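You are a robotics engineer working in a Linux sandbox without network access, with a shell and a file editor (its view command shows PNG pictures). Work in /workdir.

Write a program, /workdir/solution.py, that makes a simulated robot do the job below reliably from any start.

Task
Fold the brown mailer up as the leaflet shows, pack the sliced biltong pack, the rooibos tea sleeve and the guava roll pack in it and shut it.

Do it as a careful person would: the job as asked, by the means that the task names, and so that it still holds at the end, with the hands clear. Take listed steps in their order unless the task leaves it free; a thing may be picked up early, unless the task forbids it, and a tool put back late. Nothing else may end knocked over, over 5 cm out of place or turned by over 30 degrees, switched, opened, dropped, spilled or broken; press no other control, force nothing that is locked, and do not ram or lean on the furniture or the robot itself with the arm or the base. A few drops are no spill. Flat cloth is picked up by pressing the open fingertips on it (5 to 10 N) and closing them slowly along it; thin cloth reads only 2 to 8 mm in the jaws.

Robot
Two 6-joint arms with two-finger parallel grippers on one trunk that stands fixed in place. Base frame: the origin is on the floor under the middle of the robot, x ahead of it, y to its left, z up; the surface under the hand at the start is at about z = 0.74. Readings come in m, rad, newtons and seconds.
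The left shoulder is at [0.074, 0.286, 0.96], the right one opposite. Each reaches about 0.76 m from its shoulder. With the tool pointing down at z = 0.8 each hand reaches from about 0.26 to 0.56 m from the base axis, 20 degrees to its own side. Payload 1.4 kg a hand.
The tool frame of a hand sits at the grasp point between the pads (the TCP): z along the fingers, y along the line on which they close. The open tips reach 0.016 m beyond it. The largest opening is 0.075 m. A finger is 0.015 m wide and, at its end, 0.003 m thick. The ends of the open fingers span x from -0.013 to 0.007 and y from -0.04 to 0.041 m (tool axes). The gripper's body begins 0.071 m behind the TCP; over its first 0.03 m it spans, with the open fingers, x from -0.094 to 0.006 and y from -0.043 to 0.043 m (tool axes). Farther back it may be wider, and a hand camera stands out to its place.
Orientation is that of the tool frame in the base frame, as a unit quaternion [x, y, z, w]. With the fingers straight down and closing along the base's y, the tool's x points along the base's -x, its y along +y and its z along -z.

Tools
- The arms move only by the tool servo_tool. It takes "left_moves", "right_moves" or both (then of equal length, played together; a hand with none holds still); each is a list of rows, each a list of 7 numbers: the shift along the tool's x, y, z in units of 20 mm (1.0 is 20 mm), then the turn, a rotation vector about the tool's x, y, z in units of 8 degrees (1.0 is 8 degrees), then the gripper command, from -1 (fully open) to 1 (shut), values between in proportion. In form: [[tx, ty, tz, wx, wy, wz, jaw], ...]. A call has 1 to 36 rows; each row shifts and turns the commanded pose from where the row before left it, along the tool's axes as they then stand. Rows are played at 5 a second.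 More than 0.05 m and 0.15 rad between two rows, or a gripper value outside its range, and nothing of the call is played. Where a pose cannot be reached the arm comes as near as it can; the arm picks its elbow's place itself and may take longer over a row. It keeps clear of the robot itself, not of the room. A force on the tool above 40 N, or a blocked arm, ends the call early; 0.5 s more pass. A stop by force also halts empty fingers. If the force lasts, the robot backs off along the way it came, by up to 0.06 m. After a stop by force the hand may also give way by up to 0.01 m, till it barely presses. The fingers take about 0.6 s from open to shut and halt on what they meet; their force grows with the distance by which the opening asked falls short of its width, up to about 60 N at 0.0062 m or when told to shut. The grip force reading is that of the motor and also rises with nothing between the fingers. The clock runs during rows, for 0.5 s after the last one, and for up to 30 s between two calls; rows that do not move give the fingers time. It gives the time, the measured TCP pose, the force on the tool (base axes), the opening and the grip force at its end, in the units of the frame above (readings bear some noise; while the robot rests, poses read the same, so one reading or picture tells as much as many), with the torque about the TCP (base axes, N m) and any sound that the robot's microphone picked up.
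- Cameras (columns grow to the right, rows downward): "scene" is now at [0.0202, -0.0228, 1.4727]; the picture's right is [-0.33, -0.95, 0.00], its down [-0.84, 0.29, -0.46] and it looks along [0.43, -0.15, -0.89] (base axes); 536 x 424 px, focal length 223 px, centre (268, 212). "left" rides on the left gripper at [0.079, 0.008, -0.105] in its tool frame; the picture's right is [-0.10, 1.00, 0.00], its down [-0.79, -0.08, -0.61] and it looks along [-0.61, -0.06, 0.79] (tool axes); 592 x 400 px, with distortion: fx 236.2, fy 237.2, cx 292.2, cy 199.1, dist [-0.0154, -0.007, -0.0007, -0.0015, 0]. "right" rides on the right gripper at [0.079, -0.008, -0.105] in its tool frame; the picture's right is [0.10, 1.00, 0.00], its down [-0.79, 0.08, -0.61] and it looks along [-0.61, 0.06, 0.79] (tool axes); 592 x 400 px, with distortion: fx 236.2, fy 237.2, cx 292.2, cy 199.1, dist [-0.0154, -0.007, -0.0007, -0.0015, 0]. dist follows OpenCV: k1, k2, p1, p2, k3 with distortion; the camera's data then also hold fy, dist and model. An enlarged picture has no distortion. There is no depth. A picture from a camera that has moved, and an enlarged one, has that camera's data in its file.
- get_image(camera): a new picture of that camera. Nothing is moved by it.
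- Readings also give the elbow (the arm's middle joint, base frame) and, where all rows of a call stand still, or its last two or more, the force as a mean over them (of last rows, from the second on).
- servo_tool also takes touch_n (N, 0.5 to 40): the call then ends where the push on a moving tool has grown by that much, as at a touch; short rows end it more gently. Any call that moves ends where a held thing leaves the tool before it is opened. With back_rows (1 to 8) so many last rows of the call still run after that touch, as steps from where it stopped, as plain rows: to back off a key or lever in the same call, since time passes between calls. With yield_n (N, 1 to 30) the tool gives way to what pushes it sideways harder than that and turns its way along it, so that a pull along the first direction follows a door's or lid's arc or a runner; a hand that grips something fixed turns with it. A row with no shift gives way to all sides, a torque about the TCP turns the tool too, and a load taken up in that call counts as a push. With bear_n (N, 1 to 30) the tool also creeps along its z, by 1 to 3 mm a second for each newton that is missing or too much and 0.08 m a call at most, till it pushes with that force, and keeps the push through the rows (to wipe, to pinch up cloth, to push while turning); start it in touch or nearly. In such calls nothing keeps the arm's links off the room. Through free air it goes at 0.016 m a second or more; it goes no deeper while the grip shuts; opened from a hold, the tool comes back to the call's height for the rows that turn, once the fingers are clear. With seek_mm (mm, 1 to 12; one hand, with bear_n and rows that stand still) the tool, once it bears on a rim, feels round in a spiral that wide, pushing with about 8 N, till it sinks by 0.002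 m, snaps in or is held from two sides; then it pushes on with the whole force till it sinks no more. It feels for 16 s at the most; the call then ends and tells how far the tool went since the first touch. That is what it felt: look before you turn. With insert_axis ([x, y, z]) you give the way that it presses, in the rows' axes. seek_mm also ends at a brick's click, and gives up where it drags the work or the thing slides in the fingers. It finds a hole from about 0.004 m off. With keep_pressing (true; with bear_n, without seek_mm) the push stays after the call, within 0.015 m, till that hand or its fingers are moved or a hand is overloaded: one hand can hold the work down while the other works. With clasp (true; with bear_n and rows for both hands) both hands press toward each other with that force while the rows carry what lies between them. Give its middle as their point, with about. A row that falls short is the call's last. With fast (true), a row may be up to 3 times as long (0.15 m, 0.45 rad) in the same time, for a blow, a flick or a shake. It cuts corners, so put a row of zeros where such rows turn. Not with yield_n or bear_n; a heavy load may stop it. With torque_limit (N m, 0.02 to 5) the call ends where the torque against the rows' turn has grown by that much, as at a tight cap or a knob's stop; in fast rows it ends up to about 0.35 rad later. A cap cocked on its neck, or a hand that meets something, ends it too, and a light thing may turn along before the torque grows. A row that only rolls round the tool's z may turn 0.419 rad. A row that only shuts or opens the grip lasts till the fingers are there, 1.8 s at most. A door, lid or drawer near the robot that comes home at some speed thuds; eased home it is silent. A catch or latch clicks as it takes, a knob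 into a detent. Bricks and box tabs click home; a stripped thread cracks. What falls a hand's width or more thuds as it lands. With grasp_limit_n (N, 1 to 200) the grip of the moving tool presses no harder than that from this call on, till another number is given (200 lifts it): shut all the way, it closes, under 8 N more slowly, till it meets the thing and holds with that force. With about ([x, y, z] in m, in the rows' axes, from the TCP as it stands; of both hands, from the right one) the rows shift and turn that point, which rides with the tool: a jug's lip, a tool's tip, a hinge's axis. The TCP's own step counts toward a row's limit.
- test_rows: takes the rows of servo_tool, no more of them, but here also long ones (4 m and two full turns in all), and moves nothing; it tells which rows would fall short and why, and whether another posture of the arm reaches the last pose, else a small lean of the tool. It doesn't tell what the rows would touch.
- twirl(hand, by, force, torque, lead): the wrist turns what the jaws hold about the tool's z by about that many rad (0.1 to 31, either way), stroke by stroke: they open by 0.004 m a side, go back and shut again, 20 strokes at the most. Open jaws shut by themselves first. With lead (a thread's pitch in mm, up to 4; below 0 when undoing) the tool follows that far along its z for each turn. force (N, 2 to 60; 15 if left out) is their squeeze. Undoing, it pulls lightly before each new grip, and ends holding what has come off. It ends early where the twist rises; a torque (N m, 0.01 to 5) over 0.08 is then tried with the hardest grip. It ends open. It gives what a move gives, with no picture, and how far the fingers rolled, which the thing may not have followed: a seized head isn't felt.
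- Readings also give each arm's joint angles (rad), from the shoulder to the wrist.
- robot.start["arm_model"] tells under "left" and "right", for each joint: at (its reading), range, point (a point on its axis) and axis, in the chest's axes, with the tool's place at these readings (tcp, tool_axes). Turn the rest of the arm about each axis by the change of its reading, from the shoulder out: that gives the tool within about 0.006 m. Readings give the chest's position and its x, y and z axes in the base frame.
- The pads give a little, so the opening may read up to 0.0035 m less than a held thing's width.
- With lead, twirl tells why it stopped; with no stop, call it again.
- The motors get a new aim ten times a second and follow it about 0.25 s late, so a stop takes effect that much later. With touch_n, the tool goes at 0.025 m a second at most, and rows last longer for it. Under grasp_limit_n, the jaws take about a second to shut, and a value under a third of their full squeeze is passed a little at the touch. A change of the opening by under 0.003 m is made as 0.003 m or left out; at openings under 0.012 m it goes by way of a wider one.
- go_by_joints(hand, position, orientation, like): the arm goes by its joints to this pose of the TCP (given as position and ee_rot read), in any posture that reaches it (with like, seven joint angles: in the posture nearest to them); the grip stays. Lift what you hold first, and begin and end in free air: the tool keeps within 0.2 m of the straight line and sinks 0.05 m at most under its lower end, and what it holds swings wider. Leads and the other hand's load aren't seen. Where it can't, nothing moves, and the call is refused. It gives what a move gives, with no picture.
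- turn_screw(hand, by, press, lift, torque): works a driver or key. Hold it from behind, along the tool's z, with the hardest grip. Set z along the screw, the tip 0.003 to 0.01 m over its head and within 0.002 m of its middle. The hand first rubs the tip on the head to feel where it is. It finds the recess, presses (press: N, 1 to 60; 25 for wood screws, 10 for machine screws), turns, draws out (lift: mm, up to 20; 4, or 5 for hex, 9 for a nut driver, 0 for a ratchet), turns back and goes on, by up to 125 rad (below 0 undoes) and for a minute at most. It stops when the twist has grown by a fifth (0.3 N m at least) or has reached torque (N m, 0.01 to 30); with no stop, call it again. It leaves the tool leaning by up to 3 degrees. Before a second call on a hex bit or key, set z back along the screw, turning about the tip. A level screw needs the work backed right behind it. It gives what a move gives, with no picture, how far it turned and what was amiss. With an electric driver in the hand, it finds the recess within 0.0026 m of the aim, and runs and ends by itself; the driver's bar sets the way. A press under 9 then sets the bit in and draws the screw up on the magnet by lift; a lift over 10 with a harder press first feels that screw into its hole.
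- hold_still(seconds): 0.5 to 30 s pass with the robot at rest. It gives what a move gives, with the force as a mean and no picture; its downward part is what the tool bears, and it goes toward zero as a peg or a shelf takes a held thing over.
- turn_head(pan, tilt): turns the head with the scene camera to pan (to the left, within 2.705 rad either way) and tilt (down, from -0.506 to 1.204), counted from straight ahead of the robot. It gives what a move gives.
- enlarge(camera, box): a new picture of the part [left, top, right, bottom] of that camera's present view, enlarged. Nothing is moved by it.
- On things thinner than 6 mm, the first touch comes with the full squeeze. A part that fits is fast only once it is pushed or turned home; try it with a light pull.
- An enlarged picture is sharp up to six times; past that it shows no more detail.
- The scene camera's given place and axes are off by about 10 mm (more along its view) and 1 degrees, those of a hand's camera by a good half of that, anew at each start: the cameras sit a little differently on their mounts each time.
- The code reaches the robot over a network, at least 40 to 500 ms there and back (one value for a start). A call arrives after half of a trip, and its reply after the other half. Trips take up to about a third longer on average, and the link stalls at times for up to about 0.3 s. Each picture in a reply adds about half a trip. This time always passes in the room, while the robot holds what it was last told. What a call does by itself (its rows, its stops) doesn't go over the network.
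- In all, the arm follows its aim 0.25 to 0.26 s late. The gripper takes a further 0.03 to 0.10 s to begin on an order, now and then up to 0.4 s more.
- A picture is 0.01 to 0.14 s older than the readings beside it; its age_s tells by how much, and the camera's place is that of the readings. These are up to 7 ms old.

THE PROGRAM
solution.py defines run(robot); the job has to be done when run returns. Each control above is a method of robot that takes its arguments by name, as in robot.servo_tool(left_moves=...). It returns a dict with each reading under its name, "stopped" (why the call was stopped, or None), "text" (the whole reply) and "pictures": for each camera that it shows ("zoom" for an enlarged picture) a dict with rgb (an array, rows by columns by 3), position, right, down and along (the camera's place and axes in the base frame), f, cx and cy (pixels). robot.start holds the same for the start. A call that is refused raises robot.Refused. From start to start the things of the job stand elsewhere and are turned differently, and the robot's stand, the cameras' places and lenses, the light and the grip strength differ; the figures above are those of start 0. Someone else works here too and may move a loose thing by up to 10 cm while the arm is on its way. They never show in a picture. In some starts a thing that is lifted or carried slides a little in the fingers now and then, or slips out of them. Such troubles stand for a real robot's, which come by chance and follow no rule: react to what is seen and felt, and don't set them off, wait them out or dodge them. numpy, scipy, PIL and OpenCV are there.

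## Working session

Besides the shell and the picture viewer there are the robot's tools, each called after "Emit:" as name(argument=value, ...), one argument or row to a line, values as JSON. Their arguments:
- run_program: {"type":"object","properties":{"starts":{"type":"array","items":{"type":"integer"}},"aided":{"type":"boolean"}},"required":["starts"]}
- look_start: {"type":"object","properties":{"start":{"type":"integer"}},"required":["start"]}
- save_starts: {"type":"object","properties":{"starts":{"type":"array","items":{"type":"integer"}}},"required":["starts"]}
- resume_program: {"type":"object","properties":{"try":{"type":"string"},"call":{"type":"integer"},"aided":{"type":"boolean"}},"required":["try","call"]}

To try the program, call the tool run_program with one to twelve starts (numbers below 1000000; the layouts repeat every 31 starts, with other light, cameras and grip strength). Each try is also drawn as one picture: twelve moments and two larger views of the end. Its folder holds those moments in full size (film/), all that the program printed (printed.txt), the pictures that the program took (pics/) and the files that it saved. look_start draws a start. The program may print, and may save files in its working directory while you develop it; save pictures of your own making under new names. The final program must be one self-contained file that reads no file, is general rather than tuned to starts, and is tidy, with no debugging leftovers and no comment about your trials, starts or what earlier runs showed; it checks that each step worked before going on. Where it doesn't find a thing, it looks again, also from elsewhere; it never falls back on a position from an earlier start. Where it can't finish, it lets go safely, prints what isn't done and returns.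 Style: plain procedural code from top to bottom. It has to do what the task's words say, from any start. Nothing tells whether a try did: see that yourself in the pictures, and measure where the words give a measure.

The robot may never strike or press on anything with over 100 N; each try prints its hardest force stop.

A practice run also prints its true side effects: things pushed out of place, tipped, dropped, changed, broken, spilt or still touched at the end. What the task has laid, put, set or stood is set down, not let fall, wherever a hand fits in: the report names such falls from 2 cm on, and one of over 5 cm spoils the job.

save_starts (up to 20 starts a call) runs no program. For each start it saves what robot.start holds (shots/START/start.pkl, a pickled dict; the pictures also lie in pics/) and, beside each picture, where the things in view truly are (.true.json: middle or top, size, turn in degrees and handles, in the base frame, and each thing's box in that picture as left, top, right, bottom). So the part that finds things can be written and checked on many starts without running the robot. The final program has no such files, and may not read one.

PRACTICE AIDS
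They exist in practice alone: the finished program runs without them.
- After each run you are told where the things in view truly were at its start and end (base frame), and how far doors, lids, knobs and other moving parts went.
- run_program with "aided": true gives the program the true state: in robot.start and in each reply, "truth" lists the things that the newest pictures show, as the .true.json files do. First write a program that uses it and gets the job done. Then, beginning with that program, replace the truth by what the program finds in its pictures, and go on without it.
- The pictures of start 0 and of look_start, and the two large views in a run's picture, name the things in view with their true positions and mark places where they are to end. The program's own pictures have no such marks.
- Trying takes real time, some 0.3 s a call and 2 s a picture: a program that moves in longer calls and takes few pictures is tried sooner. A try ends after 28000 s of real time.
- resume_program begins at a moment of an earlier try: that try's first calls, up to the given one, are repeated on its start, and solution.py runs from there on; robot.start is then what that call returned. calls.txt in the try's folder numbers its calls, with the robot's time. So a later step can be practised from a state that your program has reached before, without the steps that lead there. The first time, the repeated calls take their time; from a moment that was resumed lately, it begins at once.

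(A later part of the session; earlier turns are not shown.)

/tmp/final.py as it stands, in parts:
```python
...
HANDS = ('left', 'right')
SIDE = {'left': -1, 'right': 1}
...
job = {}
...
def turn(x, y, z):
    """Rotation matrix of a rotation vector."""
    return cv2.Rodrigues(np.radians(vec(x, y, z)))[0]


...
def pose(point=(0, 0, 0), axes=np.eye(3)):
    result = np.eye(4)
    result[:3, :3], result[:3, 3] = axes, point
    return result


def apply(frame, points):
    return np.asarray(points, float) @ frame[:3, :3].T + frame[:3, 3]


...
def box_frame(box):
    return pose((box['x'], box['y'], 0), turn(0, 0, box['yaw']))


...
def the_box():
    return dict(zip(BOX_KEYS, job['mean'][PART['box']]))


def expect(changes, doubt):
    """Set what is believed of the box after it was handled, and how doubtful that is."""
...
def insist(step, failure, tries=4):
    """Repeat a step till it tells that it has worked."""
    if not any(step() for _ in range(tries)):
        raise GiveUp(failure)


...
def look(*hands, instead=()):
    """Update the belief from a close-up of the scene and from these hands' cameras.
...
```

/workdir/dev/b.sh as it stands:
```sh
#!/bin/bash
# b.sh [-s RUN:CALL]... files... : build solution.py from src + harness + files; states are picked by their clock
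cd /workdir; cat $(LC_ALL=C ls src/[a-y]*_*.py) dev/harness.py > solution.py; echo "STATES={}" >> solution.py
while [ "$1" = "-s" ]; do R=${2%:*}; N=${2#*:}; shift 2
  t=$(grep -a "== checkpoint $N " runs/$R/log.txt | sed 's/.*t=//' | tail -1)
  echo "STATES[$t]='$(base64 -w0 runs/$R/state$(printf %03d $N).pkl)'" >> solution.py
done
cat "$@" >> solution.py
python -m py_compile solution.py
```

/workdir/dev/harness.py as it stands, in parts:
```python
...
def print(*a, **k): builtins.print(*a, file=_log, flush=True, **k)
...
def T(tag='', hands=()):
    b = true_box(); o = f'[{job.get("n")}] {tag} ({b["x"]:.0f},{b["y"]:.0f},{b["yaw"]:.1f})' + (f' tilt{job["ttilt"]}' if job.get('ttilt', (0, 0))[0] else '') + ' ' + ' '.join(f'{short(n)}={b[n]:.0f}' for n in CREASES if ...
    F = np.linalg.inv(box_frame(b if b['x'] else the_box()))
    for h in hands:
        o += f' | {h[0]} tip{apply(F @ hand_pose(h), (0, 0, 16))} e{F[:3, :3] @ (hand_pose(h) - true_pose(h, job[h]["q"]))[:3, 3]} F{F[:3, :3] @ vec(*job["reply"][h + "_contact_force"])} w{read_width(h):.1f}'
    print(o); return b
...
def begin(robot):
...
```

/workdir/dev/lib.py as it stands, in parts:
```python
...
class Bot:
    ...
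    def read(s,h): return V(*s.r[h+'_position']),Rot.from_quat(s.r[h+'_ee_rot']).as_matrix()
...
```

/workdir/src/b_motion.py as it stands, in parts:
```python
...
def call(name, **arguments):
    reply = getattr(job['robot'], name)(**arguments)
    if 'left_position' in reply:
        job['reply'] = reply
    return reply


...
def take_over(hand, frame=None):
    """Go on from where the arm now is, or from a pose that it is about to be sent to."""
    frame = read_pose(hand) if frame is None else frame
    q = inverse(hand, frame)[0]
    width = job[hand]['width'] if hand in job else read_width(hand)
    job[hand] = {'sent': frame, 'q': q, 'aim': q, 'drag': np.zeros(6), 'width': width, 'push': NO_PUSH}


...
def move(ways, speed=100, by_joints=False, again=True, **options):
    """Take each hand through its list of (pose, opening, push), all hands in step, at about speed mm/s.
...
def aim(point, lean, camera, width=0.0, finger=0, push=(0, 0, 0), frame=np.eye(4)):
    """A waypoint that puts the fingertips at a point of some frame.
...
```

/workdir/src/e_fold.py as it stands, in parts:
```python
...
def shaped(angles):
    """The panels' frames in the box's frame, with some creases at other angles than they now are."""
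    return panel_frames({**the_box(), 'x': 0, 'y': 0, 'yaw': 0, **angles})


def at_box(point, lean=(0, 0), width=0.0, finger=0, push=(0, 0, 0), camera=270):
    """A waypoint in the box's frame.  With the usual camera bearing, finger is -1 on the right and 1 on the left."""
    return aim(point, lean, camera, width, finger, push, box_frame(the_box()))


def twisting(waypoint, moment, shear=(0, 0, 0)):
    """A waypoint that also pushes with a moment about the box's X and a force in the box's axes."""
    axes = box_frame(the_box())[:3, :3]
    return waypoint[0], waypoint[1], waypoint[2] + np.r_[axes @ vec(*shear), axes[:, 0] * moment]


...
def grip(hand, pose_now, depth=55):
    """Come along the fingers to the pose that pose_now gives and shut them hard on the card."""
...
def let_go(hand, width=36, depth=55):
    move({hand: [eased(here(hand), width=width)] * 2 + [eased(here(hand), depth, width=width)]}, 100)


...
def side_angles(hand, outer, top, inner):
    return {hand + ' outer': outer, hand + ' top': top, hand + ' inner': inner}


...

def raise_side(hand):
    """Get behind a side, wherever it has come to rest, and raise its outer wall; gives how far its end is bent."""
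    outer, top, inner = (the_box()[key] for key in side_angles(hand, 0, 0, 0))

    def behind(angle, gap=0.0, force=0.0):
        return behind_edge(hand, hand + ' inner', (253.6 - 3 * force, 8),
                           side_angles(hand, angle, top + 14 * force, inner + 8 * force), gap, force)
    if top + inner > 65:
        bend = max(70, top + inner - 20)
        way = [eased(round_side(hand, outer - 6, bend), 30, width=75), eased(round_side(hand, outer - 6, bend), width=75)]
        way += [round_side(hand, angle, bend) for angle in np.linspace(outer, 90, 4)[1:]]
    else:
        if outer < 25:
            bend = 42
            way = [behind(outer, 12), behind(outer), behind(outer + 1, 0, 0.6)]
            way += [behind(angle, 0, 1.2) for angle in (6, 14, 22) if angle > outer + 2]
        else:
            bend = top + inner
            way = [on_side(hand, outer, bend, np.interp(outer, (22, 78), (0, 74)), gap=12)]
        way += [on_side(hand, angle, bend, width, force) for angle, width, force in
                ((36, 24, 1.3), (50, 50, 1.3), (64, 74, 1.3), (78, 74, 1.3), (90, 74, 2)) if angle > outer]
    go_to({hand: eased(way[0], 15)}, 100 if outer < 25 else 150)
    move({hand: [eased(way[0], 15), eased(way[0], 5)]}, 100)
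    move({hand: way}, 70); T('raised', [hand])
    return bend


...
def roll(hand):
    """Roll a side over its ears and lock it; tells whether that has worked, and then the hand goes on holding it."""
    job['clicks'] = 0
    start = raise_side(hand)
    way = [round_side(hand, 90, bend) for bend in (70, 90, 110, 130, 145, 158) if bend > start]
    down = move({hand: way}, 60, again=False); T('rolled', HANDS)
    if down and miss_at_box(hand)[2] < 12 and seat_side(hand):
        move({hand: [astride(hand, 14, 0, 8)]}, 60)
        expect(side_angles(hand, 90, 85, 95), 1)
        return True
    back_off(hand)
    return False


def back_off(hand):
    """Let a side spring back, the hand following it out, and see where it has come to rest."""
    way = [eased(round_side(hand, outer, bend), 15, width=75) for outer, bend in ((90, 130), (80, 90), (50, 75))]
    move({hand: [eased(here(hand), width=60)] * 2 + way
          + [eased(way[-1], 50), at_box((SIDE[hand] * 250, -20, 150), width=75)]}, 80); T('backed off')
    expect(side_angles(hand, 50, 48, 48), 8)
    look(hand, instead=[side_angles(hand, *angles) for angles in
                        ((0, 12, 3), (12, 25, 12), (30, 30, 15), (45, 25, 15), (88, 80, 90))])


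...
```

```bash
cd /workdir && cut -c1-300 runs/114_start338/log.txt; grep -n "def look" -A48 src/cc_find.py src/c_vision.py src/d_setup.py | cut -d- -f3- | head -120
```

```text
[195] start (403,2,-90.2) front=90 back=88 lid=-13 Lt=14 Li=5 Lfe=94 Lbe=90 Ro=90 Rt=84 Ri=97 Rfe=90 Rbe=90 | l tip[-101.6   -4.    74.6] e[-0.  -0.1 -0.1] F[ 1.8  1.8 -0.3] w36.0 | r tip[100.2   6.3  19.5] e[-0.   0.1  0. ] F[ 1.1 -2.2 11.5] w9.4
  look [] card 621 bare 0.024
  obs[198] s ok 494/1180 cam[-0.1 -0.3  0.1  0.   0.  -0. ] box[0.5 0.9 0. ] 
  obs[198] l ok 404/491 cam[-0.3  0.3 -0.   0.1  0.1  0.1] box[ 0.  -0.1 -0. ] 
  ERR  [-7.5  1.9  0. ] 
  ERR  [-7.5  1.9  0. ] 
== checkpoint 198 pre t=391
[202] .0 (403,2,-90.2) front=91 back=87 Lt=14 Li=2 Lfe=94 Lbe=90 Ro=90 Rt=84 Ri=96 Rfe=90 Rbe=90 | l tip[-260.    -3.9    4.6] e[-0.2 -4.3  0.1] F[-0.5 -0.5  0.5] w0.0
[203] .1 (403,2,-90.2) front=91 back=87 Lt=14 Li=2 Lfe=94 Lbe=90 Ro=90 Rt=84 Ri=96 Rfe=90 Rbe=90 | l tip[-251.3   -3.3    8.3] e[-1.3 -3.7 -3. ] F[-0.1  0.4 -0.5] w0.0
[204] .2 (403,2,-90.2) front=91 back=87 Lt=22 Li=6 Lfe=94 Lbe=90 Ro=90 Rt=84 Ri=96 Rfe=90 Rbe=90 | l tip[-242.5   -0.2   28.9] e[-1.7 -0.8  0.9] F[-2.7  1.9 -0.3] w0.0
[205] .3 (403,2,-90.2) front=91 back=87 Lt=38 Li=13 Lfe=94 Lbe=90 Ro=90 Rt=84 Ri=96 Rfe=90 Rbe=90 | l tip[-224.2    1.5   53.2] e[-1.   0.8  1.3] F[-2.8  1.3  0. ] w0.0
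[206] .4 (403,2,-90.2) front=91 back=87 Lo=8 Lt=40 Li=14 Lfe=94 Lbe=90 Ro=90 Rt=84 Ri=96 Rfe=90 Rbe=90 | l tip[-213.1    2.3   69.8] e[0.4 1.7 2.1] F[-1.9  2.7 -0.7] w0.0
[207] .5 (403,2,-90.2) front=91 back=87 Lo=14 Lt=41 Li=14 Lfe=94 Lbe=90 Ro=90 Rt=84 Ri=96 Rfe=90 Rbe=90 | l tip[-202.6    2.4   82.7] e[0.4 1.7 1.2] F[-1.7  1.4 -0.4] w0.0
[208] .6 (403,2,-90.2) front=91 back=87 Lo=17 Lt=53 Li=16 Lfe=94 Lbe=90 Ro=90 Rt=84 Ri=96 Rfe=90 Rbe=90 | l tip[-194.6    2.5   86.1] e[-0.3 -1.9 -0.2] F[-1.4  2.3 -0.3] w24.4
[209] .7 (404,2,-90.2) front=91 back=87 Lo=30 Lt=55 Li=15 Lfe=94 Lbe=90 Ro=90 Rt=84 Ri=96 Rfe=90 Rbe=90 | l tip[-179.7    0.7   92.7] e[-1.  -2.6 -1.7] F[-2.   2.3 -1. ] w49.5
[210] .8 (404,2,-90.0) front=91 back=87 Lo=45 Lt=55 Li=14 Lfe=94 Lbe=90 Ro=90 Rt=84 Ri=96 Rfe=90 Rbe=90 | l tip[-159.6    3.7   94.8] e[-1.3 -0.4 -0.4] F[-1.7  0.   2.1] w74.0
[211] .9 (404,2,-90.0) front=91 back=87 Lo=59 Lt=58 Li=14 Lfe=94 Lbe=90 Ro=90 Rt=84 Ri=96 Rfe=90 Rbe=90 | l tip[-129.5    3.1   95.4] e[-1.3 -0.8 -1.4] F[-3.  -0.7  2.2] w74.1
[212] .10 (404,2,-90.0) front=91 back=87 Lo=72 Lt=58 Li=14 Lfe=94 Lbe=90 Ro=90 Rt=84 Ri=96 Rfe=90 Rbe=90 | l tip[-103.1    2.8   91.6] e[-0.  -1.  -1.1] F[-1.3 -1.6  0.5] w74.1
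[212] raised (404,2,-90.0) front=91 back=87 Lo=72 Lt=58 Li=14 Lfe=94 Lbe=90 Ro=90 Rt=84 Ri=96 Rfe=90 Rbe=90 | l tip[-103.1    2.8   91.6] e[-0.  -1.  -1.1] F[-1.3 -1.6  0.5] w74.1
[212] end (404,2,-90.0) front=91 back=87 Lo=72 Lt=58 Li=14 Lfe=94 Lbe=90 Ro=90 Rt=84 Ri=96 Rfe=90 Rbe=90 | l tip[-103.1    2.8   91.6] e[-0.  -1.  -1.1] F[-1.3 -1.6  0.5] w74.1 | r tip[100.6   5.   19.5] e[ 0.1  0.5 -0. ] F[ 0.4 -1.8 11.7] w9.4
src/cc_find.py:73:def looks_like(view, name, spot):
    """Whether what lies at a spot is the named pack; of the red ones, only the rooibos has white print."""
    length, width, height = PACKS[name]
    top = apply(spot_frame(spot), [(x * length, y * width, height) for x in np.linspace(-0.4, 0.4, 33)
                                   for y in np.linspace(-0.33, 0.33, 11)])
    if not has_colours(name, lambda colour: np.nan_to_num(seen(view, colour, top)).mean()):
        return False
    if OWN_COLOUR[name] != 'red':
        return True
    top = top[seen(view, 'red', top) > 0.5]
    redness = seen(view, 'redness', top)
    mottled = np.percentile(redness, 85) > min(np.percentile(redness, (45, 15)) * (1.18, 1.5))
    white_print = -np.corrcoef(redness, seen(view, 'light', top))[0, 1] if mottled else 0
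    return white_print > 0.75 if 'rooibos' in name else white_print < 0.6


def find_pack(view, name):
    """Search a view for a pack lying on the table; gives how well it fits and its spot (x, y, yaw)."""
    likely = has_colours(name, lambda colour: cv2.blur(from_above(view, colour, PACKS[name][2]), (7, 7)))
    likely &= (GRID[..., 0] < 730) & (abs(GRID[..., 1]) < 700)
    spots = np.array([(x, y, yaw) for x, y, _ in GRID[likely] for yaw in range(0, 180, 10)], float).reshape(-1, 3)
    fits = side_scores(view, name, spots, 9).sum(1)
    around = np.stack(np.meshgrid(*[np.arange(-3, 4)] * 3), -1).reshape(-1, 3)
    for _ in range(3):
        if not fits.any():
            break
        spot = spots[fits.argmax()]
        fits[np.linalg.norm((spots - spot)[:, :2], axis=1) < 45] = 0
        for step, reach in ((2, 6), (1, 4), (0.6, 3)):
            scores = side_scores(view, name, spot + step * around, reach).mean(1)
            spot = spot + step * around[scores > scores.max() - 0.02].mean(0)
        if looks_like(view, name, spot):
            return np.sort(side_scores(view, name, spot[None], 9)[0]) @ (0.25, 0.5, 0.25, 0), spot
    return 0, None

src/d_setup.py:85:def look(*hands, instead=()):
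    """Update the belief from a close-up of the scene and from these hands' cameras.

    instead lists other angles that some creases may have; one of them is taken if it fits the pictures better.
    """
    for _ in range(3):
        shapes = [{**the_box(), **angles} for angles in ({}, *instead)]
        corners = np.vstack([corners for shape in shapes for corners in outlines(shape)])
        views = [close_up(np.r_[corners - (30, 30, 0), corners + (30, 30, 0)])] + [photo(hand) for hand in hands]
        scores = [sum(coverage(view, shape) @ (1, -1) for view in views) for shape in shapes]
        best = np.argmax(np.r_[scores[0] + 500, scores[1:]])
        card, bare = coverage(views[0], shapes[best])
        D('  look', [int((score - scores[0]) / 100) for score in scores[1:]], f'card {card / 100:.0f} bare {bare / (card + bare + 1):.3f}')
        if bare < 0.12 * (card + bare):
            if best:
                expect(instead[best - 1], 8)
            may_have_slid(4 + 100 * bare / (card + bare), 1.5 + 30 * bare / (card + bare))
            for view in views:
                observe(view)
            ERR()
            return
        locate_box(the_box()['yaw'] + np.arange(-45, 46, 5))
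    raise GiveUp('the mailer does not look as it should')


def calibrate():
    """Look at the flat blank from many postures to learn where the hands truly are; tells whether that has worked."""
    first_belief()
    locate_blank()
    fits = 0
    for posture in ((330, 140, 120, 0, 0, 180), (400, 120, 90, 0, 25, 90), (450, 130, 100, 25, 15, 130),
                    (330, 100, 70, 0, 45, 180), (430, 150, 90, -10, 10, 60), (390, 110, 60, 35, 15, 170)):
        move({hand: [own_side(hand, *posture)] for hand in HANDS}, 250, by_joints=True)
        fits += sum(observe(photo(hand)) for hand in HANDS)
    stand_back()
    card, bare = coverage(photo('scene'), the_box())
    D('  calibrated', fits, bare / (card + bare + 1)); ERR('cal')
    return fits > 7 and bare < 0.04 * (card + bare)


# ---------------------------------------------------------------- laying the blank square

TURNING_POINT = vec(425, 20, 0)
BLANK_MIDDLE = vec(0, 40, 0)


def gaps_to_blank(place, points):
    """How far points of the table lie from the flat blank, were it at this place."""
    shapes = [corners[:, :2].astype(np.float32) for corners in outlines({**place, **dict.fromkeys(CREASES, 0)})]
```

```bash
cd /workdir && cp -r src dev/src_v2 && python - <<'E'
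p='src/e_fold.py'; s=open(p).read()
s=s.replace('''def raise_side(hand):
    """Get behind a side, wherever it has come to rest, and raise its outer wall; gives how far its end is bent."""
    outer, top, inner = (the_box()[key] for key in side_angles(hand, 0, 0, 0))
''','''def side_shape(hand):
    return [the_box()[key] for key in side_angles(hand, 0, 0, 0)]


def on_side_end(hand, outer, top, inner, width=0.0):
    """A firm grip on the end of a side, the fingers along its inner wall."""
    s = SIDE[hand]
    tip = apply(shaped(side_angles(hand, outer, top, inner))[hand + ' inner'], (s * 226, 8, 0))
    return aim((0, 0, 0), (0, 25), 270, width,
               frame=box_frame(the_box()) @ pose(tip, turn(0, s * (90 - outer - top - inner), 0)))


def draw_side_up(hand):
    """Where only a side's end has risen, take that end and draw the outer wall up by it."""
    grip(hand, lambda: on_side_end(hand, *side_shape(hand), 50)); T('has end', [hand])
    move({hand: [on_side_end(hand, *angles) for angles in np.linspace(side_shape(hand), (85, 14, 5), 7)[1:]]}, 50); T('drawn', HANDS)
    let_go(hand, 60, 40); T('let go')
    move({hand: [at_box((SIDE[hand] * 250, -20, 170), width=75)]}, 100)
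    see_side(hand, 45, 25, 15)


def raise_side(hand):
    """Get behind a side, wherever it has come to rest, and raise its outer wall; gives how far its end is bent."""
    outer, top, inner = side_shape(hand)
''')
s=s.replace('''    job['clicks'] = 0
    start = raise_side(hand)
''','''    job['clicks'] = 0
    outer, top, inner = side_shape(hand)
    if outer < 25 and top + inner > 48:
        draw_side_up(hand)
    start = raise_side(hand)
''')
s=s.replace('''def back_off(hand):
    """Let a side spring back, the hand following it out, and see where it has come to rest."""''','''def see_side(hand, *likely):
    """See where a side that was let go has come to rest."""
    expect(side_angles(hand, *likely), 8)
    look(hand, instead=[side_angles(hand, *angles) for angles in (
        (0, 12, 3), (12, 25, 12), (30, 30, 15), (45, 25, 15), (88, 80, 90), (0, 42, 16), (0, 62, 23), (0, 82, 30))])


def back_off(hand):
    """Let a side spring back, the hand following it out."""''')
s=s.replace('''    expect(side_angles(hand, 50, 48, 48), 8)
    look(hand, instead=[side_angles(hand, *angles) for angles in
                        ((0, 12, 3), (12, 25, 12), (30, 30, 15), (45, 25, 15), (88, 80, 90))])
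''','''    see_side(hand, 50, 48, 48)
''')
open(p,'w').write(s)
E
cat > /tmp/r2.py <<'E'
STRICT = 0
def run(robot):
    begin(robot)
    job['reply'] = robot.start
    job['truth'] = robot.start.get('truth', [])
    for h in HANDS: del job[h]; take_over(h)
    job['astray'] = {'left'}
    call('get_image', camera='scene'); call('hold_still', seconds=0.5)
    b = T('start', HANDS)
    try:
        see_side('left', 50, 48, 48)
        insist(lambda: roll('left'), 'no')
    except GiveUp as e: print('GIVE UP', e)
    T('end', HANDS)
E
dev/b.sh -s 114_start338:198 /tmp/r2.py; grep -n "def insist" -A12 src/*.py | cut -d- -f3-; grep -n "def eased" -A12 src/*.py | cut -d- -f3-;  grep -n "def go_to" -A30 src/*.py | cut -d- -f3-
```

```text
src/d_setup.py:43:def insist(step, failure, tries=4):
    """Repeat a step till it tells that it has worked."""
    if not any(step() for _ in range(tries)):
        raise GiveUp(failure)


def stand_back(hands=HANDS, posture=(330, 300, 170, 0, 15, 160), height=110):
    go_to({hand: own_side(hand, *posture) for hand in hands}, height)


LOOKOUTS = ((260, 460, 210, 10, 0, 170), (330, 300, 170, 0, 0, 180),
            (380, 200, 200, 20, 0, 130), (330, 450, 150, 0, -15, 200))

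src/d_setup.py:11:def eased(waypoint, back=0.0, up=0.0, width=None):
    """A waypoint without its push, drawn back along the fingers and raised."""
    frame = pose((0, 0, up)) @ waypoint[0] @ pose((0, 0, -back))
    return frame, waypoint[1] if width is None else float(width), NO_PUSH


def here(hand):
    return true_pose(hand, job[hand]['q']), job[hand]['width'], NO_PUSH


def above(waypoint, height):
    return eased(waypoint, up=max(0, height - apply(waypoint[0], (0, 0, 16))[2]))

src/d_setup.py:25:def go_to(targets, height=60):
    """Take hands up from where they are and across to points above their targets."""
    move({hand: [here(hand), above(here(hand), height), above(target, height)] for hand, target in targets.items()},
         250, by_joints=True)


def bear_on(hand, waypoint):
    """Push down at a waypoint till the hand rests on something; gives how much higher than expected that is."""
    rise = 0
    for _ in range(4):
        move({hand: [(pose((0, 0, rise)) @ waypoint[0],) + waypoint[1:]]}, 40)
        miss = (hand_pose(hand) - here(hand)[0])[2, 3]
        rise += miss
        if miss > -1.5:
            break
    return rise


def insist(step, failure, tries=4):
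    """Repeat a step till it tells that it has worked."""
    if not any(step() for _ in range(tries)):
        raise GiveUp(failure)


def stand_back(hands=HANDS, posture=(330, 300, 170, 0, 15, 160), height=110):
    go_to({hand: own_side(hand, *posture) for hand in hands}, height)


LOOKOUTS = ((260, 460, 210, 10, 0, 170), (330, 300, 170, 0, 0, 180),
            (380, 200, 200, 20, 0, 130), (330, 450, 150, 0, -15, 200))
```

Emit:
resume_program(
  try="112_start338",
  call=215,
  aided=true,
)

```text
start 338: the program ran to its end; ended at 464 s after 32 calls; force stops 0; side effects: home parcel right side is still touched; home parcel right inner is still touched; home parcel left side is still touched; home parcel left inner is still touched; home parcel right roll is still touched; home parcel left roll is still touched; picture: runs/115_start338/film.png
truly, at the start (base frame, m): brown mailer middle [0.298, 0.025, 0.741], turned -99.0 degrees; sliced biltong pack middle [0.547, 0.372, 0.748], turned 175.0 degrees; brown mailer inside top [0.302, 0.024, 0.743], turned -99.0 degrees; rooibos tea sleeve middle [0.553, -0.378, 0.749], turned 57.0 degrees; guava roll pack middle [0.405, -0.347, 0.748], turned 118.0 degrees; brown mailer left outer wall middle [0.319, 0.163, 0.741], turned to 0.0 degrees (shut 90.0, open 0.0); brown mailer left wall top middle [0.326, 0.203, 0.741], turned to 0.0 degrees (shut 90.0, open 0.0); brown mailer right back ear middle [0.374, -0.116, 0.741], turned to 0.0 degrees (shut 90.0, open 0.0); brown mailer right wall top middle [0.27, -0.153, 0.741], turned to 0.0 degrees (shut 90.0, open 0.0); brown mailer right inner wall middle [0.264, -0.191, 0.741], turned to 0.0 degrees (shut 90.0, open 0.0); brown mailer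 left front ear middle [0.222, 0.166, 0.741], turned to -0.0 degrees (shut 90.0, open 0.0); brown mailer left back ear middle [0.413, 0.136, 0.741], turned to 0.0 degrees (shut 90.0, open 0.0); brown mailer right outer wall middle [0.276, -0.113, 0.741], turned to -0.0 degrees (shut 90.0, open 0.0); brown mailer left inner wall middle [0.332, 0.242, 0.741], turned to 0.0 degrees (shut 90.0, open 0.0); brown mailer right lid wing middle [0.472, -0.123, 0.741], turned to 0.0 degrees (shut 90.0, open 0.0); brown mailer front wall middle [0.201, 0.04, 0.741], turned to 0.0 degrees (shut 90.0, open 0.0)
truly, at the end (base frame, m): brown mailer middle [0.413, -0.001, 0.741], turned -92.0 degrees; sliced biltong pack middle [0.531, 0.481, 0.748], turned 177.0 degrees; brown mailer inside top [0.417, -0.001, 0.743], turned -92.0 degrees; rooibos tea sleeve middle [0.553, -0.378, 0.749], turned 57.0 degrees; guava roll pack middle [0.405, -0.347, 0.748], turned 118.0 degrees; brown mailer left outer wall middle [0.415, 0.103, 0.778], turned to 90.0 degrees (shut 90.0, open 0.0); brown mailer left inner wall middle [0.415, 0.096, 0.778], turned to 88.5 degrees (shut 90.0, open 0.0); brown mailer right outer wall middle [0.41, -0.104, 0.778], turned to 89.7 degrees (shut 90.0, open 0.0); brown mailer right inner wall middle [0.41, -0.097, 0.779], turned to 91.0 degrees (shut 90.0, open 0.0); brown mailer right back ear middle [0.444, -0.102, 0.777], turned to 89.6 degrees (shut 90.0, open 0.0); brown mailer left back ear middle [0.45, 0.099, 0.777], turned to 89.6 degrees (shut 90.0, open 0.0); brown mailer left front ear middle [0.382, 0.1, 0.776], turned to 89.6 degrees (shut 90.0, open 0.0); brown mailer right front ear middle [0.377, -0.1, 0.776], turned to 89.6 degrees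 (shut 90.0, open 0.0); brown mailer right wall top middle [0.41, -0.101, 0.815], turned to 89.4 degrees (shut 90.0, open 0.0); brown mailer left wall top middle [0.415, 0.099, 0.814], turned to 91.8 degrees (shut 90.0, open 0.0); brown mailer back wall middle [0.475, -0.002, 0.778], turned to 89.4 degrees (shut 90.0, open 0.0)
truly, parts that move: brown mailer left outer wall turns from 90 (shut) to 0 (open) degrees: 0 at the start, -6 to 90.3 on the way, 90 at the end; brown mailer left wall top turns from 90 (shut) to 0 (open) degrees: 0 at the start, 0 to 156 on the way, 91.8 at the end; brown mailer right back ear turns from 90 (shut) to 0 (open) degrees: 0 at the start, 0 to 90 on the way, 89.6 at the end; brown mailer right wall top turns from 90 (shut) to 0 (open) degrees: 0 at the start, 0 to 89.4 on the way, 89.4 at the end; brown mailer right inner wall turns from 90 (shut) to 0 (open) degrees: 0 at the start, 0 to 96.6 on the way, 91 at the end; brown mailer left front ear turns from 90 (shut) to 0 (open) degrees: -0 at the start, -0 to 108.7 on the way, 89.6 at the end; brown mailer left back ear turns from 90 (shut) to 0 (open) degrees: 0 at the start, 0 to 108.7 on the way, 89.6 at the end; brown mailer right outer wall turns from 90 (shut) to 0 (open) degrees: -0 at the start, -0 to 90.3 on the way, 89.7 at the end
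```

```bash
cd /workdir && cut -c1-280 runs/115_start338/log.txt
```

```text
[200] start (407,5,-89.3) front=89 back=88 Lt=14 Li=9 Lfe=94 Lbe=90 Ro=90 Rt=88 Ri=92 Rfe=90 Rbe=90 | l tip[-248.8  -28.3  149.5] e[0.  0.3 0.2] F[-1.  -1.5  0.1] w74.7 | r tip[99.4  5.6 19.9] e[ 0.1 -0.  -0. ] F[ 1.  -0.8  9.3] w9.4
  look [4, 96, 140, 41, -59, 130, 216, 179] card 716 bare 0.035
  obs[203] s ok 656/1474 cam[ 0.   0.1 -0.  -0.   0.   0. ] box[4.2 0.7 0.8] Lo=0 Lt=59 Li=19
  obs[203] l ok 423/797 cam[ 0.6  0.1  0.   0.  -0.2  0.3] box[-0.2  0.1  0. ] Lt=61 Li=16
  ERR  [-7.5 -0.3 -0.1] lid:-12/-0 Lt:61/14 Li:16/9 Rt:84/88 Ri:97/92
[208] pinched (408,5,-89.5) front=89 back=88 Lt=68 Li=9 Lfe=94 Lbe=90 Ro=90 Rt=88 Ri=92 Rfe=90 Rbe=90 | l tip[-187.6   -2.4   50.4] e[ 0.6 -1.6  0.2] F[-0.  -0.9  1.2] w2.1
[208] has end (408,5,-89.5) front=89 back=88 Lt=68 Li=9 Lfe=94 Lbe=90 Ro=90 Rt=88 Ri=92 Rfe=90 Rbe=90 | l tip[-187.6   -2.4   50.4] e[ 0.6 -1.6  0.2] F[-0.  -0.9  1.2] w2.1
[209] drawn (408,5,-90.0) tilt(2, 4) front=89 back=88 Lo=68 Lt=36 Li=3 Lfe=94 Lbe=90 Ro=90 Rt=88 Ri=92 Rfe=90 Rbe=90 | l tip[-113.4   -2.3  123. ] e[-14.6  -0.7   0.2] F[-4.2 -2.8 -1.5] w2.0 | r tip[100.1   6.2  20.1] e[0.9 0.3 0.2] F[ 0.5 -0.8  9.9] w9.4
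[210] let go (408,5,-89.8) tilt(1, 2) front=89 back=88 Lo=68 Lt=36 Li=12 Lfe=94 Lbe=90 Ro=90 Rt=88 Ri=92 Rfe=90 Rbe=90
  look [-269, -178, 7, 0, -133, -153, -52, -3] card 689 bare 0.083
  obs[214] s ok 656/1458 cam[ 0. -0.  0.  0.  0.  0.] box[ 1.7  1.3 -0.9] Lo=29 Lt=47 Li=28
  obs[214] l ok 330/724 cam[ 0.8  0.3 -0.1  0.1 -0.2 -0.1] box[-0.1 -0.1  0.1] Lt=44 Li=30
  ERR  [-6.9  0.9 -0.6] lid:-12/-0 Lo:30/68 Lt:44/67 Li:30/12 Rt:84/88 Ri:97/92
[217] raised (409,4,-90.0) tilt(1, 2) front=89 back=88 Lo=71 Lt=91 Li=13 Lfe=94 Lbe=90 Ro=90 Rt=88 Ri=92 Rfe=90 Rbe=90 | l tip[-87.5  -0.4  62.7] e[ -9.9  -6.6 -12.7] F[-3.2 -0.7 -0.2] w73.5
  ![218] stopped in row 8 (left hand): the held thing left the tool; the commanded pose is now the measured one []
[221] rolled (413,-2,-91.7) front=91 back=88 Lo=89 Lt=85 Li=81 Lfe=90 Lbe=90 Ro=90 Rt=89 Ri=91 Rfe=90 Rbe=90 | l tip[-94.7  -9.8  20.7] e[ 2.9 -8.8 -8.1] F[-0.6 -0.8  1.2] w25.4 | r tip[97.5  5.7 21.6] e[5.1 1.9 1.7] F[0.6 1.3 0.4] w9.4
[222] flat (413,-2,-91.7) front=91 back=88 Lo=89 Lt=96 Li=61 Lfe=90 Lbe=90 Ro=90 Rt=89 Ri=91 Rfe=90 Rbe=90 | l tip[-91.9  -5.1  14. ] e[ 0.4 -8.4  2.3] F[-0.4 -2.8 27.2] w40.3
  ![223] stopped in row 5 (left hand): the held thing left the tool; the commanded pose is now the measured one []
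[227] squeezed (415,-1,-91.6) tilt(1, 1) front=91 back=88 Lo=90 Lt=72 Li=108 Lfe=90 Lbe=90 Ro=90 Rt=89 Ri=91 Rfe=90 Rbe=90 | l tip[-103.    -0.3   24.2] e[ 3.4 -1.6  0.3] F[ 1.9  0.5 -0.1] w8.5
  ![228] None ['heard: click, click']
[229] slid (413,-1,-91.4) front=91 back=89 Lo=90 Lt=92 Li=89 Lfe=90 Lbe=90 Ro=90 Rt=89 Ri=91 Rfe=90 Rbe=90 | l tip[-104.5   -3.3   12.3] e[ 1.8 -6.9  0.5] F[ 0.2 -1.7 25.9] w8.6
[230] end (413,-1,-91.4) front=91 back=89 Lo=90 Lt=92 Li=88 Lfe=90 Lbe=90 Ro=90 Rt=89 Ri=91 Rfe=90 Rbe=90 | l tip[-102.     1.9   19.5] e[ 4.2 -2.   5.6] F[-0.2 -1.2 12.6] w9.1 | r tip[96.9  5.3 21.6] e[3.6 2.  1.6] F[ 1.2 -0.6  2.8] w9.4
```

```bash
cd /workdir && python - <<'E'
p='src/e_fold.py'; s=open(p).read()
s=s.replace('''    move({hand: [on_side_end(hand, *angles) for angles in np.linspace(side_shape(hand), (85, 14, 5), 7)[1:]]}, 50); T('drawn', HANDS)
''','''    move({hand: [twisting(on_side_end(hand, *angles), 0, (-SIDE[hand] * angles[0] / 22, 0, -1))
                 for angles in np.linspace(side_shape(hand), (86, 20, 4), 7)[1:]]}, 50); T('drawn', HANDS)
''')
s=s.replace('''    if top + inner > 65:
        bend = max''','''    if top + inner > 65 and outer > 40:
        bend = max''')
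s=s.replace("see_side(hand, 45, 25, 15)","see_side(hand, 35, 42, 22)")
open(p,'w').write(s)
E
sed -i "s/^    try:/    stepwise()\n    try:/" /tmp/r2.py; dev/b.sh -s 114_start338:198 /tmp/r2.py
```

```text
(no output)
```

Emit:
resume_program(
  try="112_start338",
  call=215,
  aided=true,
)

```text
start 338: the program ran to its end; ended at 501 s after 74 calls; force stops 0; side effects: home parcel right side is still touched; home parcel right inner is still touched; home parcel left side is still touched; home parcel left inner is still touched; home parcel left roll is still touched; picture: runs/116_start338/film.png
truly, at the start (base frame, m): brown mailer middle [0.298, 0.025, 0.741], turned -99.0 degrees; sliced biltong pack middle [0.547, 0.372, 0.748], turned 175.0 degrees; brown mailer inside top [0.302, 0.024, 0.743], turned -99.0 degrees; rooibos tea sleeve middle [0.553, -0.378, 0.749], turned 57.0 degrees; guava roll pack middle [0.405, -0.347, 0.748], turned 118.0 degrees; brown mailer left outer wall middle [0.319, 0.163, 0.741], turned to 0.0 degrees (shut 90.0, open 0.0); brown mailer left wall top middle [0.326, 0.203, 0.741], turned to 0.0 degrees (shut 90.0, open 0.0); brown mailer right back ear middle [0.374, -0.116, 0.741], turned to 0.0 degrees (shut 90.0, open 0.0); brown mailer right wall top middle [0.27, -0.153, 0.741], turned to 0.0 degrees (shut 90.0, open 0.0); brown mailer right inner wall middle [0.264, -0.191, 0.741], turned to 0.0 degrees (shut 90.0, open 0.0); brown mailer left front ear middle [0.222, 0.166, 0.741], turned to -0.0 degrees (shut 90.0, open 0.0); brown mailer left back ear middle [0.413, 0.136, 0.741], turned to 0.0 degrees (shut 90.0, open 0.0); brown mailer right outer wall middle [0.276, -0.113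, 0.741], turned to -0.0 degrees (shut 90.0, open 0.0); brown mailer left inner wall middle [0.332, 0.242, 0.741], turned to 0.0 degrees (shut 90.0, open 0.0); brown mailer right lid wing middle [0.472, -0.123, 0.741], turned to 0.0 degrees (shut 90.0, open 0.0); brown mailer front wall middle [0.201, 0.04, 0.741], turned to 0.0 degrees (shut 90.0, open 0.0)
truly, at the end (base frame, m): brown mailer middle [0.412, 0.0, 0.741], turned -91.0 degrees; sliced biltong pack middle [0.531, 0.481, 0.748], turned 177.0 degrees; brown mailer inside top [0.416, 0.0, 0.743], turned -91.0 degrees; rooibos tea sleeve middle [0.553, -0.378, 0.749], turned 57.0 degrees; guava roll pack middle [0.405, -0.347, 0.748], turned 118.0 degrees; brown mailer right outer wall middle [0.41, -0.103, 0.778], turned to 89.7 degrees (shut 90.0, open 0.0); brown mailer right inner wall middle [0.411, -0.097, 0.779], turned to 91.4 degrees (shut 90.0, open 0.0); brown mailer left outer wall middle [0.413, 0.104, 0.778], turned to 89.7 degrees (shut 90.0, open 0.0); brown mailer left inner wall middle [0.413, 0.097, 0.779], turned to 92.7 degrees (shut 90.0, open 0.0); brown mailer left back ear middle [0.447, 0.1, 0.777], turned to 89.6 degrees (shut 90.0, open 0.0); brown mailer right back ear middle [0.444, -0.1, 0.777], turned to 89.6 degrees (shut 90.0, open 0.0); brown mailer right front ear middle [0.376, -0.099, 0.777], turned to 89.6 degrees (shut 90.0, open 0.0); brown mailer right wall top middle [0.41, -0.1, 0.815], turned to 88.9 degrees (shut 90.0, open 0.0); brown mailer left wall top middle [0.413, 0.101, 0.815], turned to 87.6 degrees (shut 90.0, open 0.0); brown mailer left front ear middle [0.379, 0.101, 0.777], turned to 89.6 degrees (shut 90.0, open 0.0); brown mailer back wall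 middle [0.474, 0.0, 0.778], turned to 89.7 degrees (shut 90.0, open 0.0)
truly, parts that move: brown mailer left outer wall turns from 90 (shut) to 0 (open) degrees: 0 at the start, 0 to 90 on the way, 89.7 at the end; brown mailer left wall top turns from 90 (shut) to 0 (open) degrees: 0 at the start, -15.6 to 91.6 on the way, 87.6 at the end; brown mailer right back ear turns from 90 (shut) to 0 (open) degrees: 0 at the start, 0 to 90 on the way, 89.6 at the end; brown mailer right wall top turns from 90 (shut) to 0 (open) degrees: 0 at the start, 0 to 89 on the way, 88.9 at the end; brown mailer right inner wall turns from 90 (shut) to 0 (open) degrees: 0 at the start, 0 to 92.4 on the way, 91.4 at the end; brown mailer left front ear turns from 90 (shut) to 0 (open) degrees: -0 at the start, -0 to 113.4 on the way, 89.6 at the end; brown mailer left back ear turns from 90 (shut) to 0 (open) degrees: 0 at the start, 0 to 124.8 on the way, 89.6 at the end; brown mailer right outer wall turns from 90 (shut) to 0 (open) degrees: -0 at the start, -0 to 90.3 on the way, 89.7 at the end
```

```bash
cd /workdir && sed -E 's/ (front|back|Lfe|Lbe|Ro|Rt|Ri|Rfe|Rbe)=[-0-9]+//g' runs/116_start338/log.txt | cut -c1-200
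```

```text
[200] start (407,5,-89.3) Lt=71 Li=9 | l tip[-248.8  -28.1  149.5] e[0.  0.3 0.2] F[-1.  -1.5  0.1] w74.7 | r tip[99.4  5.6 19.9] e[ 0.1 -0.  -0. ] F[ 1.  -0.8  9.3] w9.4
  look [4, 96, 140, 41, -59, 130, 216, 179] card 716 bare 0.035
  obs[203] s ok 648/1477 cam[-0.  0. -0. -0.  0.  0.] box[4.2 2.9 0.8] Lo=0 Lt=61 Li=18
  obs[203] l ok 438/799 cam[ 0.6  0.6  0.1  0.2 -0.3  0.4] box[-0.2 -0.1  0.1] Lt=65 Li=14
  ERR  [-7.5  1.8 -0.1] lid:-12/-0 Lt:65/71 Li:14/9 Rt:84/88 Ri:97/92
   settle [ 3.1 -1.3  0.5 -0.2 -0.3  0.1]
[209] pinched (408,5,-89.5) Lt=69 Li=10 | l tip[-186.4    0.8   50.9] e[ 1.2 -0.7 -0.6] F[-0.6 -1.5  1.3] w2.1
[209] has end (408,5,-89.5) Lt=69 Li=10 | l tip[-186.4    0.8   50.9] e[ 1.2 -0.7 -0.6] F[-0.6 -1.5  1.3] w2.1
[210] .0 (408,5,-90.0) tilt(1, 2) Lo=10 Lt=65 Li=9 | l tip[-180.4   -0.8   67.5] e[ 1.1  1.5 -2.2] F[ 0.1  1.1 -2.3] w2.0
[211] .1 (408,5,-90.0) tilt(1, 2) Lo=23 Lt=59 Li=7 | l tip[-169.9   -0.1   84.6] e[ 0.3  2.1 -2.2] F[-1.7  0.2 -2.3] w2.0
[212] .2 (408,5,-90.0) tilt(1, 3) Lo=34 Lt=55 Li=5 | l tip[-156.8   -0.5   98. ] e[-1.8  1.5 -3.3] F[-3.4 -1.3 -0.2] w2.0
[213] .3 (408,5,-89.0) tilt(1, 3) Lo=49 Lt=48 Li=3 | l tip[-139.5    1.4  109.9] e[-2.9  0.8 -2.4] F[-4.5 -0.3 -0.8] w2.1
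[214] .4 (408,5,-89.0) tilt(1, 2) Lo=68 Lt=36 | l tip[-115.9    1.2  118.3] e[-0.3  0.8 -0.7] F[-4.6 -1.3  0.7] w2.1
[215] .5 (407,5,-89.0) Lo=87 Lt=22 | l tip[-89.6   1.8 121.1] e[ 3.7  0.4 -0. ] F[-5.9 -1.4  0.6] w2.1
[215] drawn (407,5,-89.0) Lo=87 Lt=22 | l tip[-89.6   1.8 121.1] e[ 3.7  0.4 -0. ] F[-5.9 -1.4  0.6] w2.1 | r tip[100.    5.2  20.1] e[ 0.8 -0.   0.2] F[-1.3  0.8  8.9] w9.4
[216] let go (408,4,-89.4) Lo=87 Lt=22 Li=11
  look [-365, -278, -88, -31, -151, -250, -148, -104] card 679 bare 0.048
  obs[220] s ok 658/1473 cam[ 0. -0.  0.  0.  0.  0.] box[ 0.3 -2.4 -0.1] Lo=40 Lt=50 Li=21
  obs[220] l ok 309/619 cam[ 0.4 -0.5  0.2 -0.2 -0.1  0.1] box[-0.   0.1 -0. ] Lt=52 Li=20
  ERR  [-8.2  0.4  0.1] lid:-12/-0 Lo:40/87 Lt:52/60 Li:20/11 Rt:84/88 Ri:97/92
[223] .0 (408,4,-90.0) Lo=40 Lt=60 Li=11 | l tip[-169.3    1.2   92.8] e[-0.9 -1.4 -2.5] F[-0.5 -1.1  1.3] w23.0
[224] .1 (408,4,-90.0) Lo=42 Lt=73 Li=11 | l tip[-147.9   -1.2   84.7] e[ 1.  -3.8 -3.6] F[-0.2 -1.4  1.3] w50.1
[225] .2 (408,4,-90.0) Lo=48 Lt=82 Li=12 | l tip[-132.4   -3.3   78. ] e[-0.6 -5.8 -5.3] F[-1.1 -0.4  1.4] w73.8
[226] .3 (408,4,-90.0) Lo=56 Lt=88 Li=13 | l tip[-108.6   -1.7   73.1] e[-2.5 -4.5 -6.3] F[-0.8 -1.9  0.5] w73.8
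[227] .4 (408,4,-90.0) Lo=67 Lt=92 Li=14 | l tip[-91.3  -0.5  62.1] e[-5.9 -3.5 -8.9] F[-2.  -2.1  1.2] w73.8
[227] raised (408,4,-90.0) Lo=67 Lt=92 Li=14 | l tip[-91.3  -0.5  62.1] e[-5.9 -3.5 -8.9] F[-2.  -2.1  1.2] w73.8
[228] .0 (412,-1,-92.0) Lo=73 Lt=80 Li=29 | l tip[-87.9  -1.4  58.8] e[-7.6  0.2 -2.8] F[-8.6 -3.7  5.7] w67.6
  ![229] stopped in row 3 (left hand): the held thing left the tool; the commanded pose is now the measured one []
[232] .1 (418,-7,-94.0) Lo=80 Lt=66 Li=46 | l tip[-87.   -1.7  60. ] e[1.  8.7 8.4] F[-5.6 -1.6  8.6] w56.4
[233] .2 (420,-10,-95.0) Lo=86 Lt=6 Li=107 | l tip[-85.8  -1.3  61.6] e[ 8.  13.1 20. ] F[-6.1 -5.9 11.7] w47.6
[234] .3 (424,-14,-96.0) Lo=88 Lt=-16 Li=127 | l tip[-86.4  -1.1  64.7] e[14.7 19.6 29.7] F[-6.6 -7.3 14.8] w41.1
[235] .4 (429,-20,-97.0) Lo=89 Lt=-11 Li=123 | l tip[-86.5  -1.9  64.5] e[23.5 26.4 34.1] F[-9.1 -8.  15.1] w39.5
[235] rolled (429,-20,-97.0) Lo=89 Lt=-11 Li=123 | l tip[-86.5  -1.9  64.5] e[23.5 26.4 34.1] F[-9.1 -8.  15.1] w39.5 | r tip[97.2  3.9 22. ] e[20.6  9.5  2. ] F[3.7 3.1 1.9] w9.7
[236] .0 (426,-14,-96.0) Lo=85 Lt=15 Li=99 | l tip[-83.3   4.4  61.9] e[22.2 27.2 31.5] F[ 0.3 -0.8  3.7] w61.0
[237] .1 (426,-14,-96.0) Lo=85 Lt=16 Li=99 | l tip[-83.6   4.3  61.8] e[21.9 27.1 31.4] F[-0.4 -0.3  4.8] w61.0
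[238] .2 (415,-5,-91.6) Lo=67 Lt=28 Li=69 | l tip[-92.6 -12.1  52. ] e[-0.   1.3 -0.6] F[ 1.3  0.5 -0.9] w75.0
[239] .3 (415,-2,-91.0) tilt(2, 4) Lo=53 Lt=16 Li=68 | l tip[-105.   -17.    71.1] e[-3.1 -5.7 -6.9] F[ 0.5  0.5 -0.7] w75.0
[240] .4 (413,3,-91.0) tilt(1, 3) Lo=36 Lt=14 Li=59 | l tip[-151.3  -12.2   83.3] e[ 0.4 -1.7 -1.7] F[ 0.4 -0.2  1.7] w75.0
[241] .5 (412,3,-90.4) tilt(1, 3) Lo=35 Lt=14 Li=59 | l tip[-187.6  -33.4  107.4] e[ 0.5  0.1 -0.8] F[ 0.9  2.2 -1.2] w75.0
[242] .6 (412,3,-90.6) tilt(1, 3) Lo=35 Lt=14 Li=59 | l tip[-251.9  -37.9  148.7] e[-1.1 -1.2 -1.3] F[-0.1 -3.7 -1. ] w75.0
[242] backed off (412,3,-90.6) tilt(1, 3) Lo=35 Lt=14 Li=59
  look [-314, -220, -19, 18, -107, -191, -92, -47] card 678 bare 0.066
  obs[245] s ok 663/1466 cam[ 0.  0.  0. -0.  0.  0.] box[ 5.4  1.6 -1.2] Lo=37 Lt=37 Li=27
  obs[245] l ok 294/604 cam[ 0.9  0.   0.1 -0.  -0.3  0.2] box[-0.2 -0.1  0. ] Lt=35 Li=29
  ERR  [-7.   2.9 -0.1] lid:-12/-0 Lt:35/14 Li:29/59 Rt:84/89 Ri:97/91
[248] .0 (412,3,-90.5) tilt(1, 2) Lo=35 Lt=14 Li=59 | l tip[-182.1    3.4   91.8] e[-0.5 -2.3 -1.8] F[-0.8 -1.9  0.1] w20.5
[249] .1 (412,3,-90.0) tilt(1, 2) Lo=42 Lt=20 Li=60 | l tip[-155.1    3.1   90.4] e[ 2.7 -3.6 -0.7] F[-0.3  1.3  1.9] w49.7
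[250] .2 (412,3,-90.0) tilt(1, 2) Lo=47 Lt=27 Li=64 | l tip[-139.8    0.6   83.5] e[ 0.2 -5.9 -4. ] F[-1.2 -1.5  2.7] w73.8
[251] .3 (412,3,-90.0) tilt(1, 2) Lo=53 Lt=32 Li=68 | l tip[-114.7    1.4   80.6] e[-1.9 -4.7 -4.5] F[-1.1 -2.2 -0.3] w73.8
[252] .4 (412,2,-90.0) Lo=65 Lt=33 Li=70 | l tip[-97.2   0.7  70.6] e[-5.3 -5.3 -7. ] F[-1.  -1.4  0.3] w73.8
[252] raised (412,2,-90.0) Lo=65 Lt=33 Li=70 | l tip[-97.2   0.7  70.6] e[-5.3 -5.3 -7. ] F[-1.  -1.4  0.3] w73.8
[253] .0 (411,1,-90.0) Lo=76 Lt=32 Li=70 | l tip[-85.9  -0.7  63.1] e[ -5.8  -9.3 -12.4] F[-2.8 -1.4  1. ] w73.8
[254] .1 (411,0,-90.0) Lo=81 Lt=39 Li=74 | l tip[-83.9  -0.8  53.5] e[-3.5 -9.3 -7.9] F[-1.6 -2.1  2.1] w65.1
[255] .2 (411,0,-90.0) Lo=84 Lt=41 Li=88 | l tip[-84.1  -1.1  43.8] e[-1.3 -9.6 -7.1] F[-1.  -1.1  1.3] w54.1
[256] .3 (411,-1,-90.3) Lo=87 Lt=50 Li=92 | l tip[-86.5  -2.2  34. ] e[  0.9 -10.2  -6.5] F[-1.8 -1.2  1.4] w45.2
[257] .4 (411,-1,-90.2) Lo=88 Lt=60 Li=95 | l tip[-90.6  -2.4  26.1] e[  1.3 -10.5  -7.6] F[-1.3 -1.9  1.2] w35.7
[258] .5 (411,-1,-90.2) Lo=89 Lt=69 Li=98 | l tip[-95.   -0.6  21.1] e[ 1.7 -9.  -7.7] F[-1.3 -1.8  2.1] w25.4
[258] rolled (411,-1,-90.2) Lo=89 Lt=69 Li=98 | l tip[-95.   -0.6  21.1] e[ 1.7 -9.  -7.7] F[-1.3 -1.8  2.1] w25.4 | r tip[97.2  6.3 22.2] e[3.9 2.8 2.3] F[-0.   0.2  1.1] w9.4
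[259] .0 (412,-1,-90.5) Lo=88 Lt=65 Li=89 | l tip[-89.2   8.8  23.9] e[ 1.9 -2.3 -0.9] F[-1.7 -1.9  1.4] w40.2
[260] .1 (412,-1,-90.5) Lo=88 Lt=78 Li=76 | l tip[-88.3  10.1  20.4] e[ 2.9 -1.2  8.4] F[ 0.2 -2.7 18. ] w40.2
[261] .2 (412,-1,-90.8) Lo=88 Lt=83 Li=71 | l tip[-89.3   7.5  17.1] e[ 1.9 -3.3  5.2] F[ 1.6 -2.2 25.6] w40.0
[262] .3 (412,0,-90.8) Lo=88 Lt=83 Li=70 | l tip[-88.7   7.   16.8] e[ 1.5 -3.7  4.8] F[ 2.4 -2.8 24.7] w40.0
[263] .4 (412,0,-90.8) Lo=88 Lt=84 Li=70 | l tip[-88.7   7.   16.7] e[ 1.5 -3.7  4.7] F[ 1.6 -3.9 24.8] w40.0
[263] flat (412,0,-90.8) Lo=88 Lt=84 Li=70 | l tip[-88.7   7.   16.7] e[ 1.5 -3.7  4.7] F[ 1.6 -3.9 24.8] w40.0
[265] squeezed (412,0,-90.6) Lo=90 Lt=69 Li=111 | l tip[-102.8   12.6   25.6] e[2.5 1.3 1.6] F[2.7 1.4 0.4] w8.5
  ![267] None ['heard: click, click']
[267] .0 (412,0,-90.5) Lo=90 Lt=80 Li=100 | l tip[-103.1   11.2   20. ] e[ 2.2 -0.1  8. ] F[-0.7 -4.3 17.4] w9.4
[268] .1 (412,0,-90.8) Lo=90 Lt=84 Li=96 | l tip[-104.5    6.    15. ] e[ 0.8 -4.7  3.1] F[ 1.1 -2.6 26.2] w9.4
[269] .2 (412,0,-90.8) Lo=90 Lt=86 Li=94 | l tip[-104.8    5.8   14.5] e[ 0.5 -4.9  2.7] F[ 0.6 -2.3 25.7] w9.4
[270] .3 (412,0,-90.8) Lo=90 Lt=87 Li=94 | l tip[-104.8    5.9   14.5] e[ 0.5 -4.8  2.7] F[ 1.2 -3.1 24.7] w9.4
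[271] .4 (412,0,-90.8) Lo=90 Lt=87 Li=93 | l tip[-104.7    5.7   14.2] e[ 0.7 -5.   2.4] F[ 1.7 -2.6 25.3] w9.4
[271] slid (412,0,-90.8) Lo=90 Lt=87 Li=93 | l tip[-104.7    5.7   14.2] e[ 0.7 -5.   2.4] F[ 1.7 -2.6 25.3] w9.4
[272] end (412,0,-90.8) Lo=90 Lt=88 Li=93 | l tip[-103.2   11.4   20.5] e[2.2 0.5 6.4] F[-2.  -3.2 12.8] w9.2 | r tip[97.   5.8 22.2] e[2.8 2.4 2.3] F[ 1.3 -1.4  2.9] w9.4
```

```bash
cd /workdir && python - <<'E'
p='src/e_fold.py'; s=open(p).read()
s=s.replace("np.linspace(side_shape(hand), (86, 20, 4), 7)[1:]","np.linspace(side_shape(hand), (86, -8, 0), 7)[1:]")
s=s.replace("    if top + inner > 65 and outer > 40:\n","    if top + inner > 65:\n")
s=s.replace("see_side(hand, 35, 42, 22)","see_side(hand, 40, 30, 10)")
s=s.replace('''take that end and draw the outer wall up by it."""''','''take that end, draw the outer wall up by it and straighten it."""''')
open(p,'w').write(s)
E
dev/b.sh -s 114_start338:198 /tmp/r2.py
```

```text
(no output)
```

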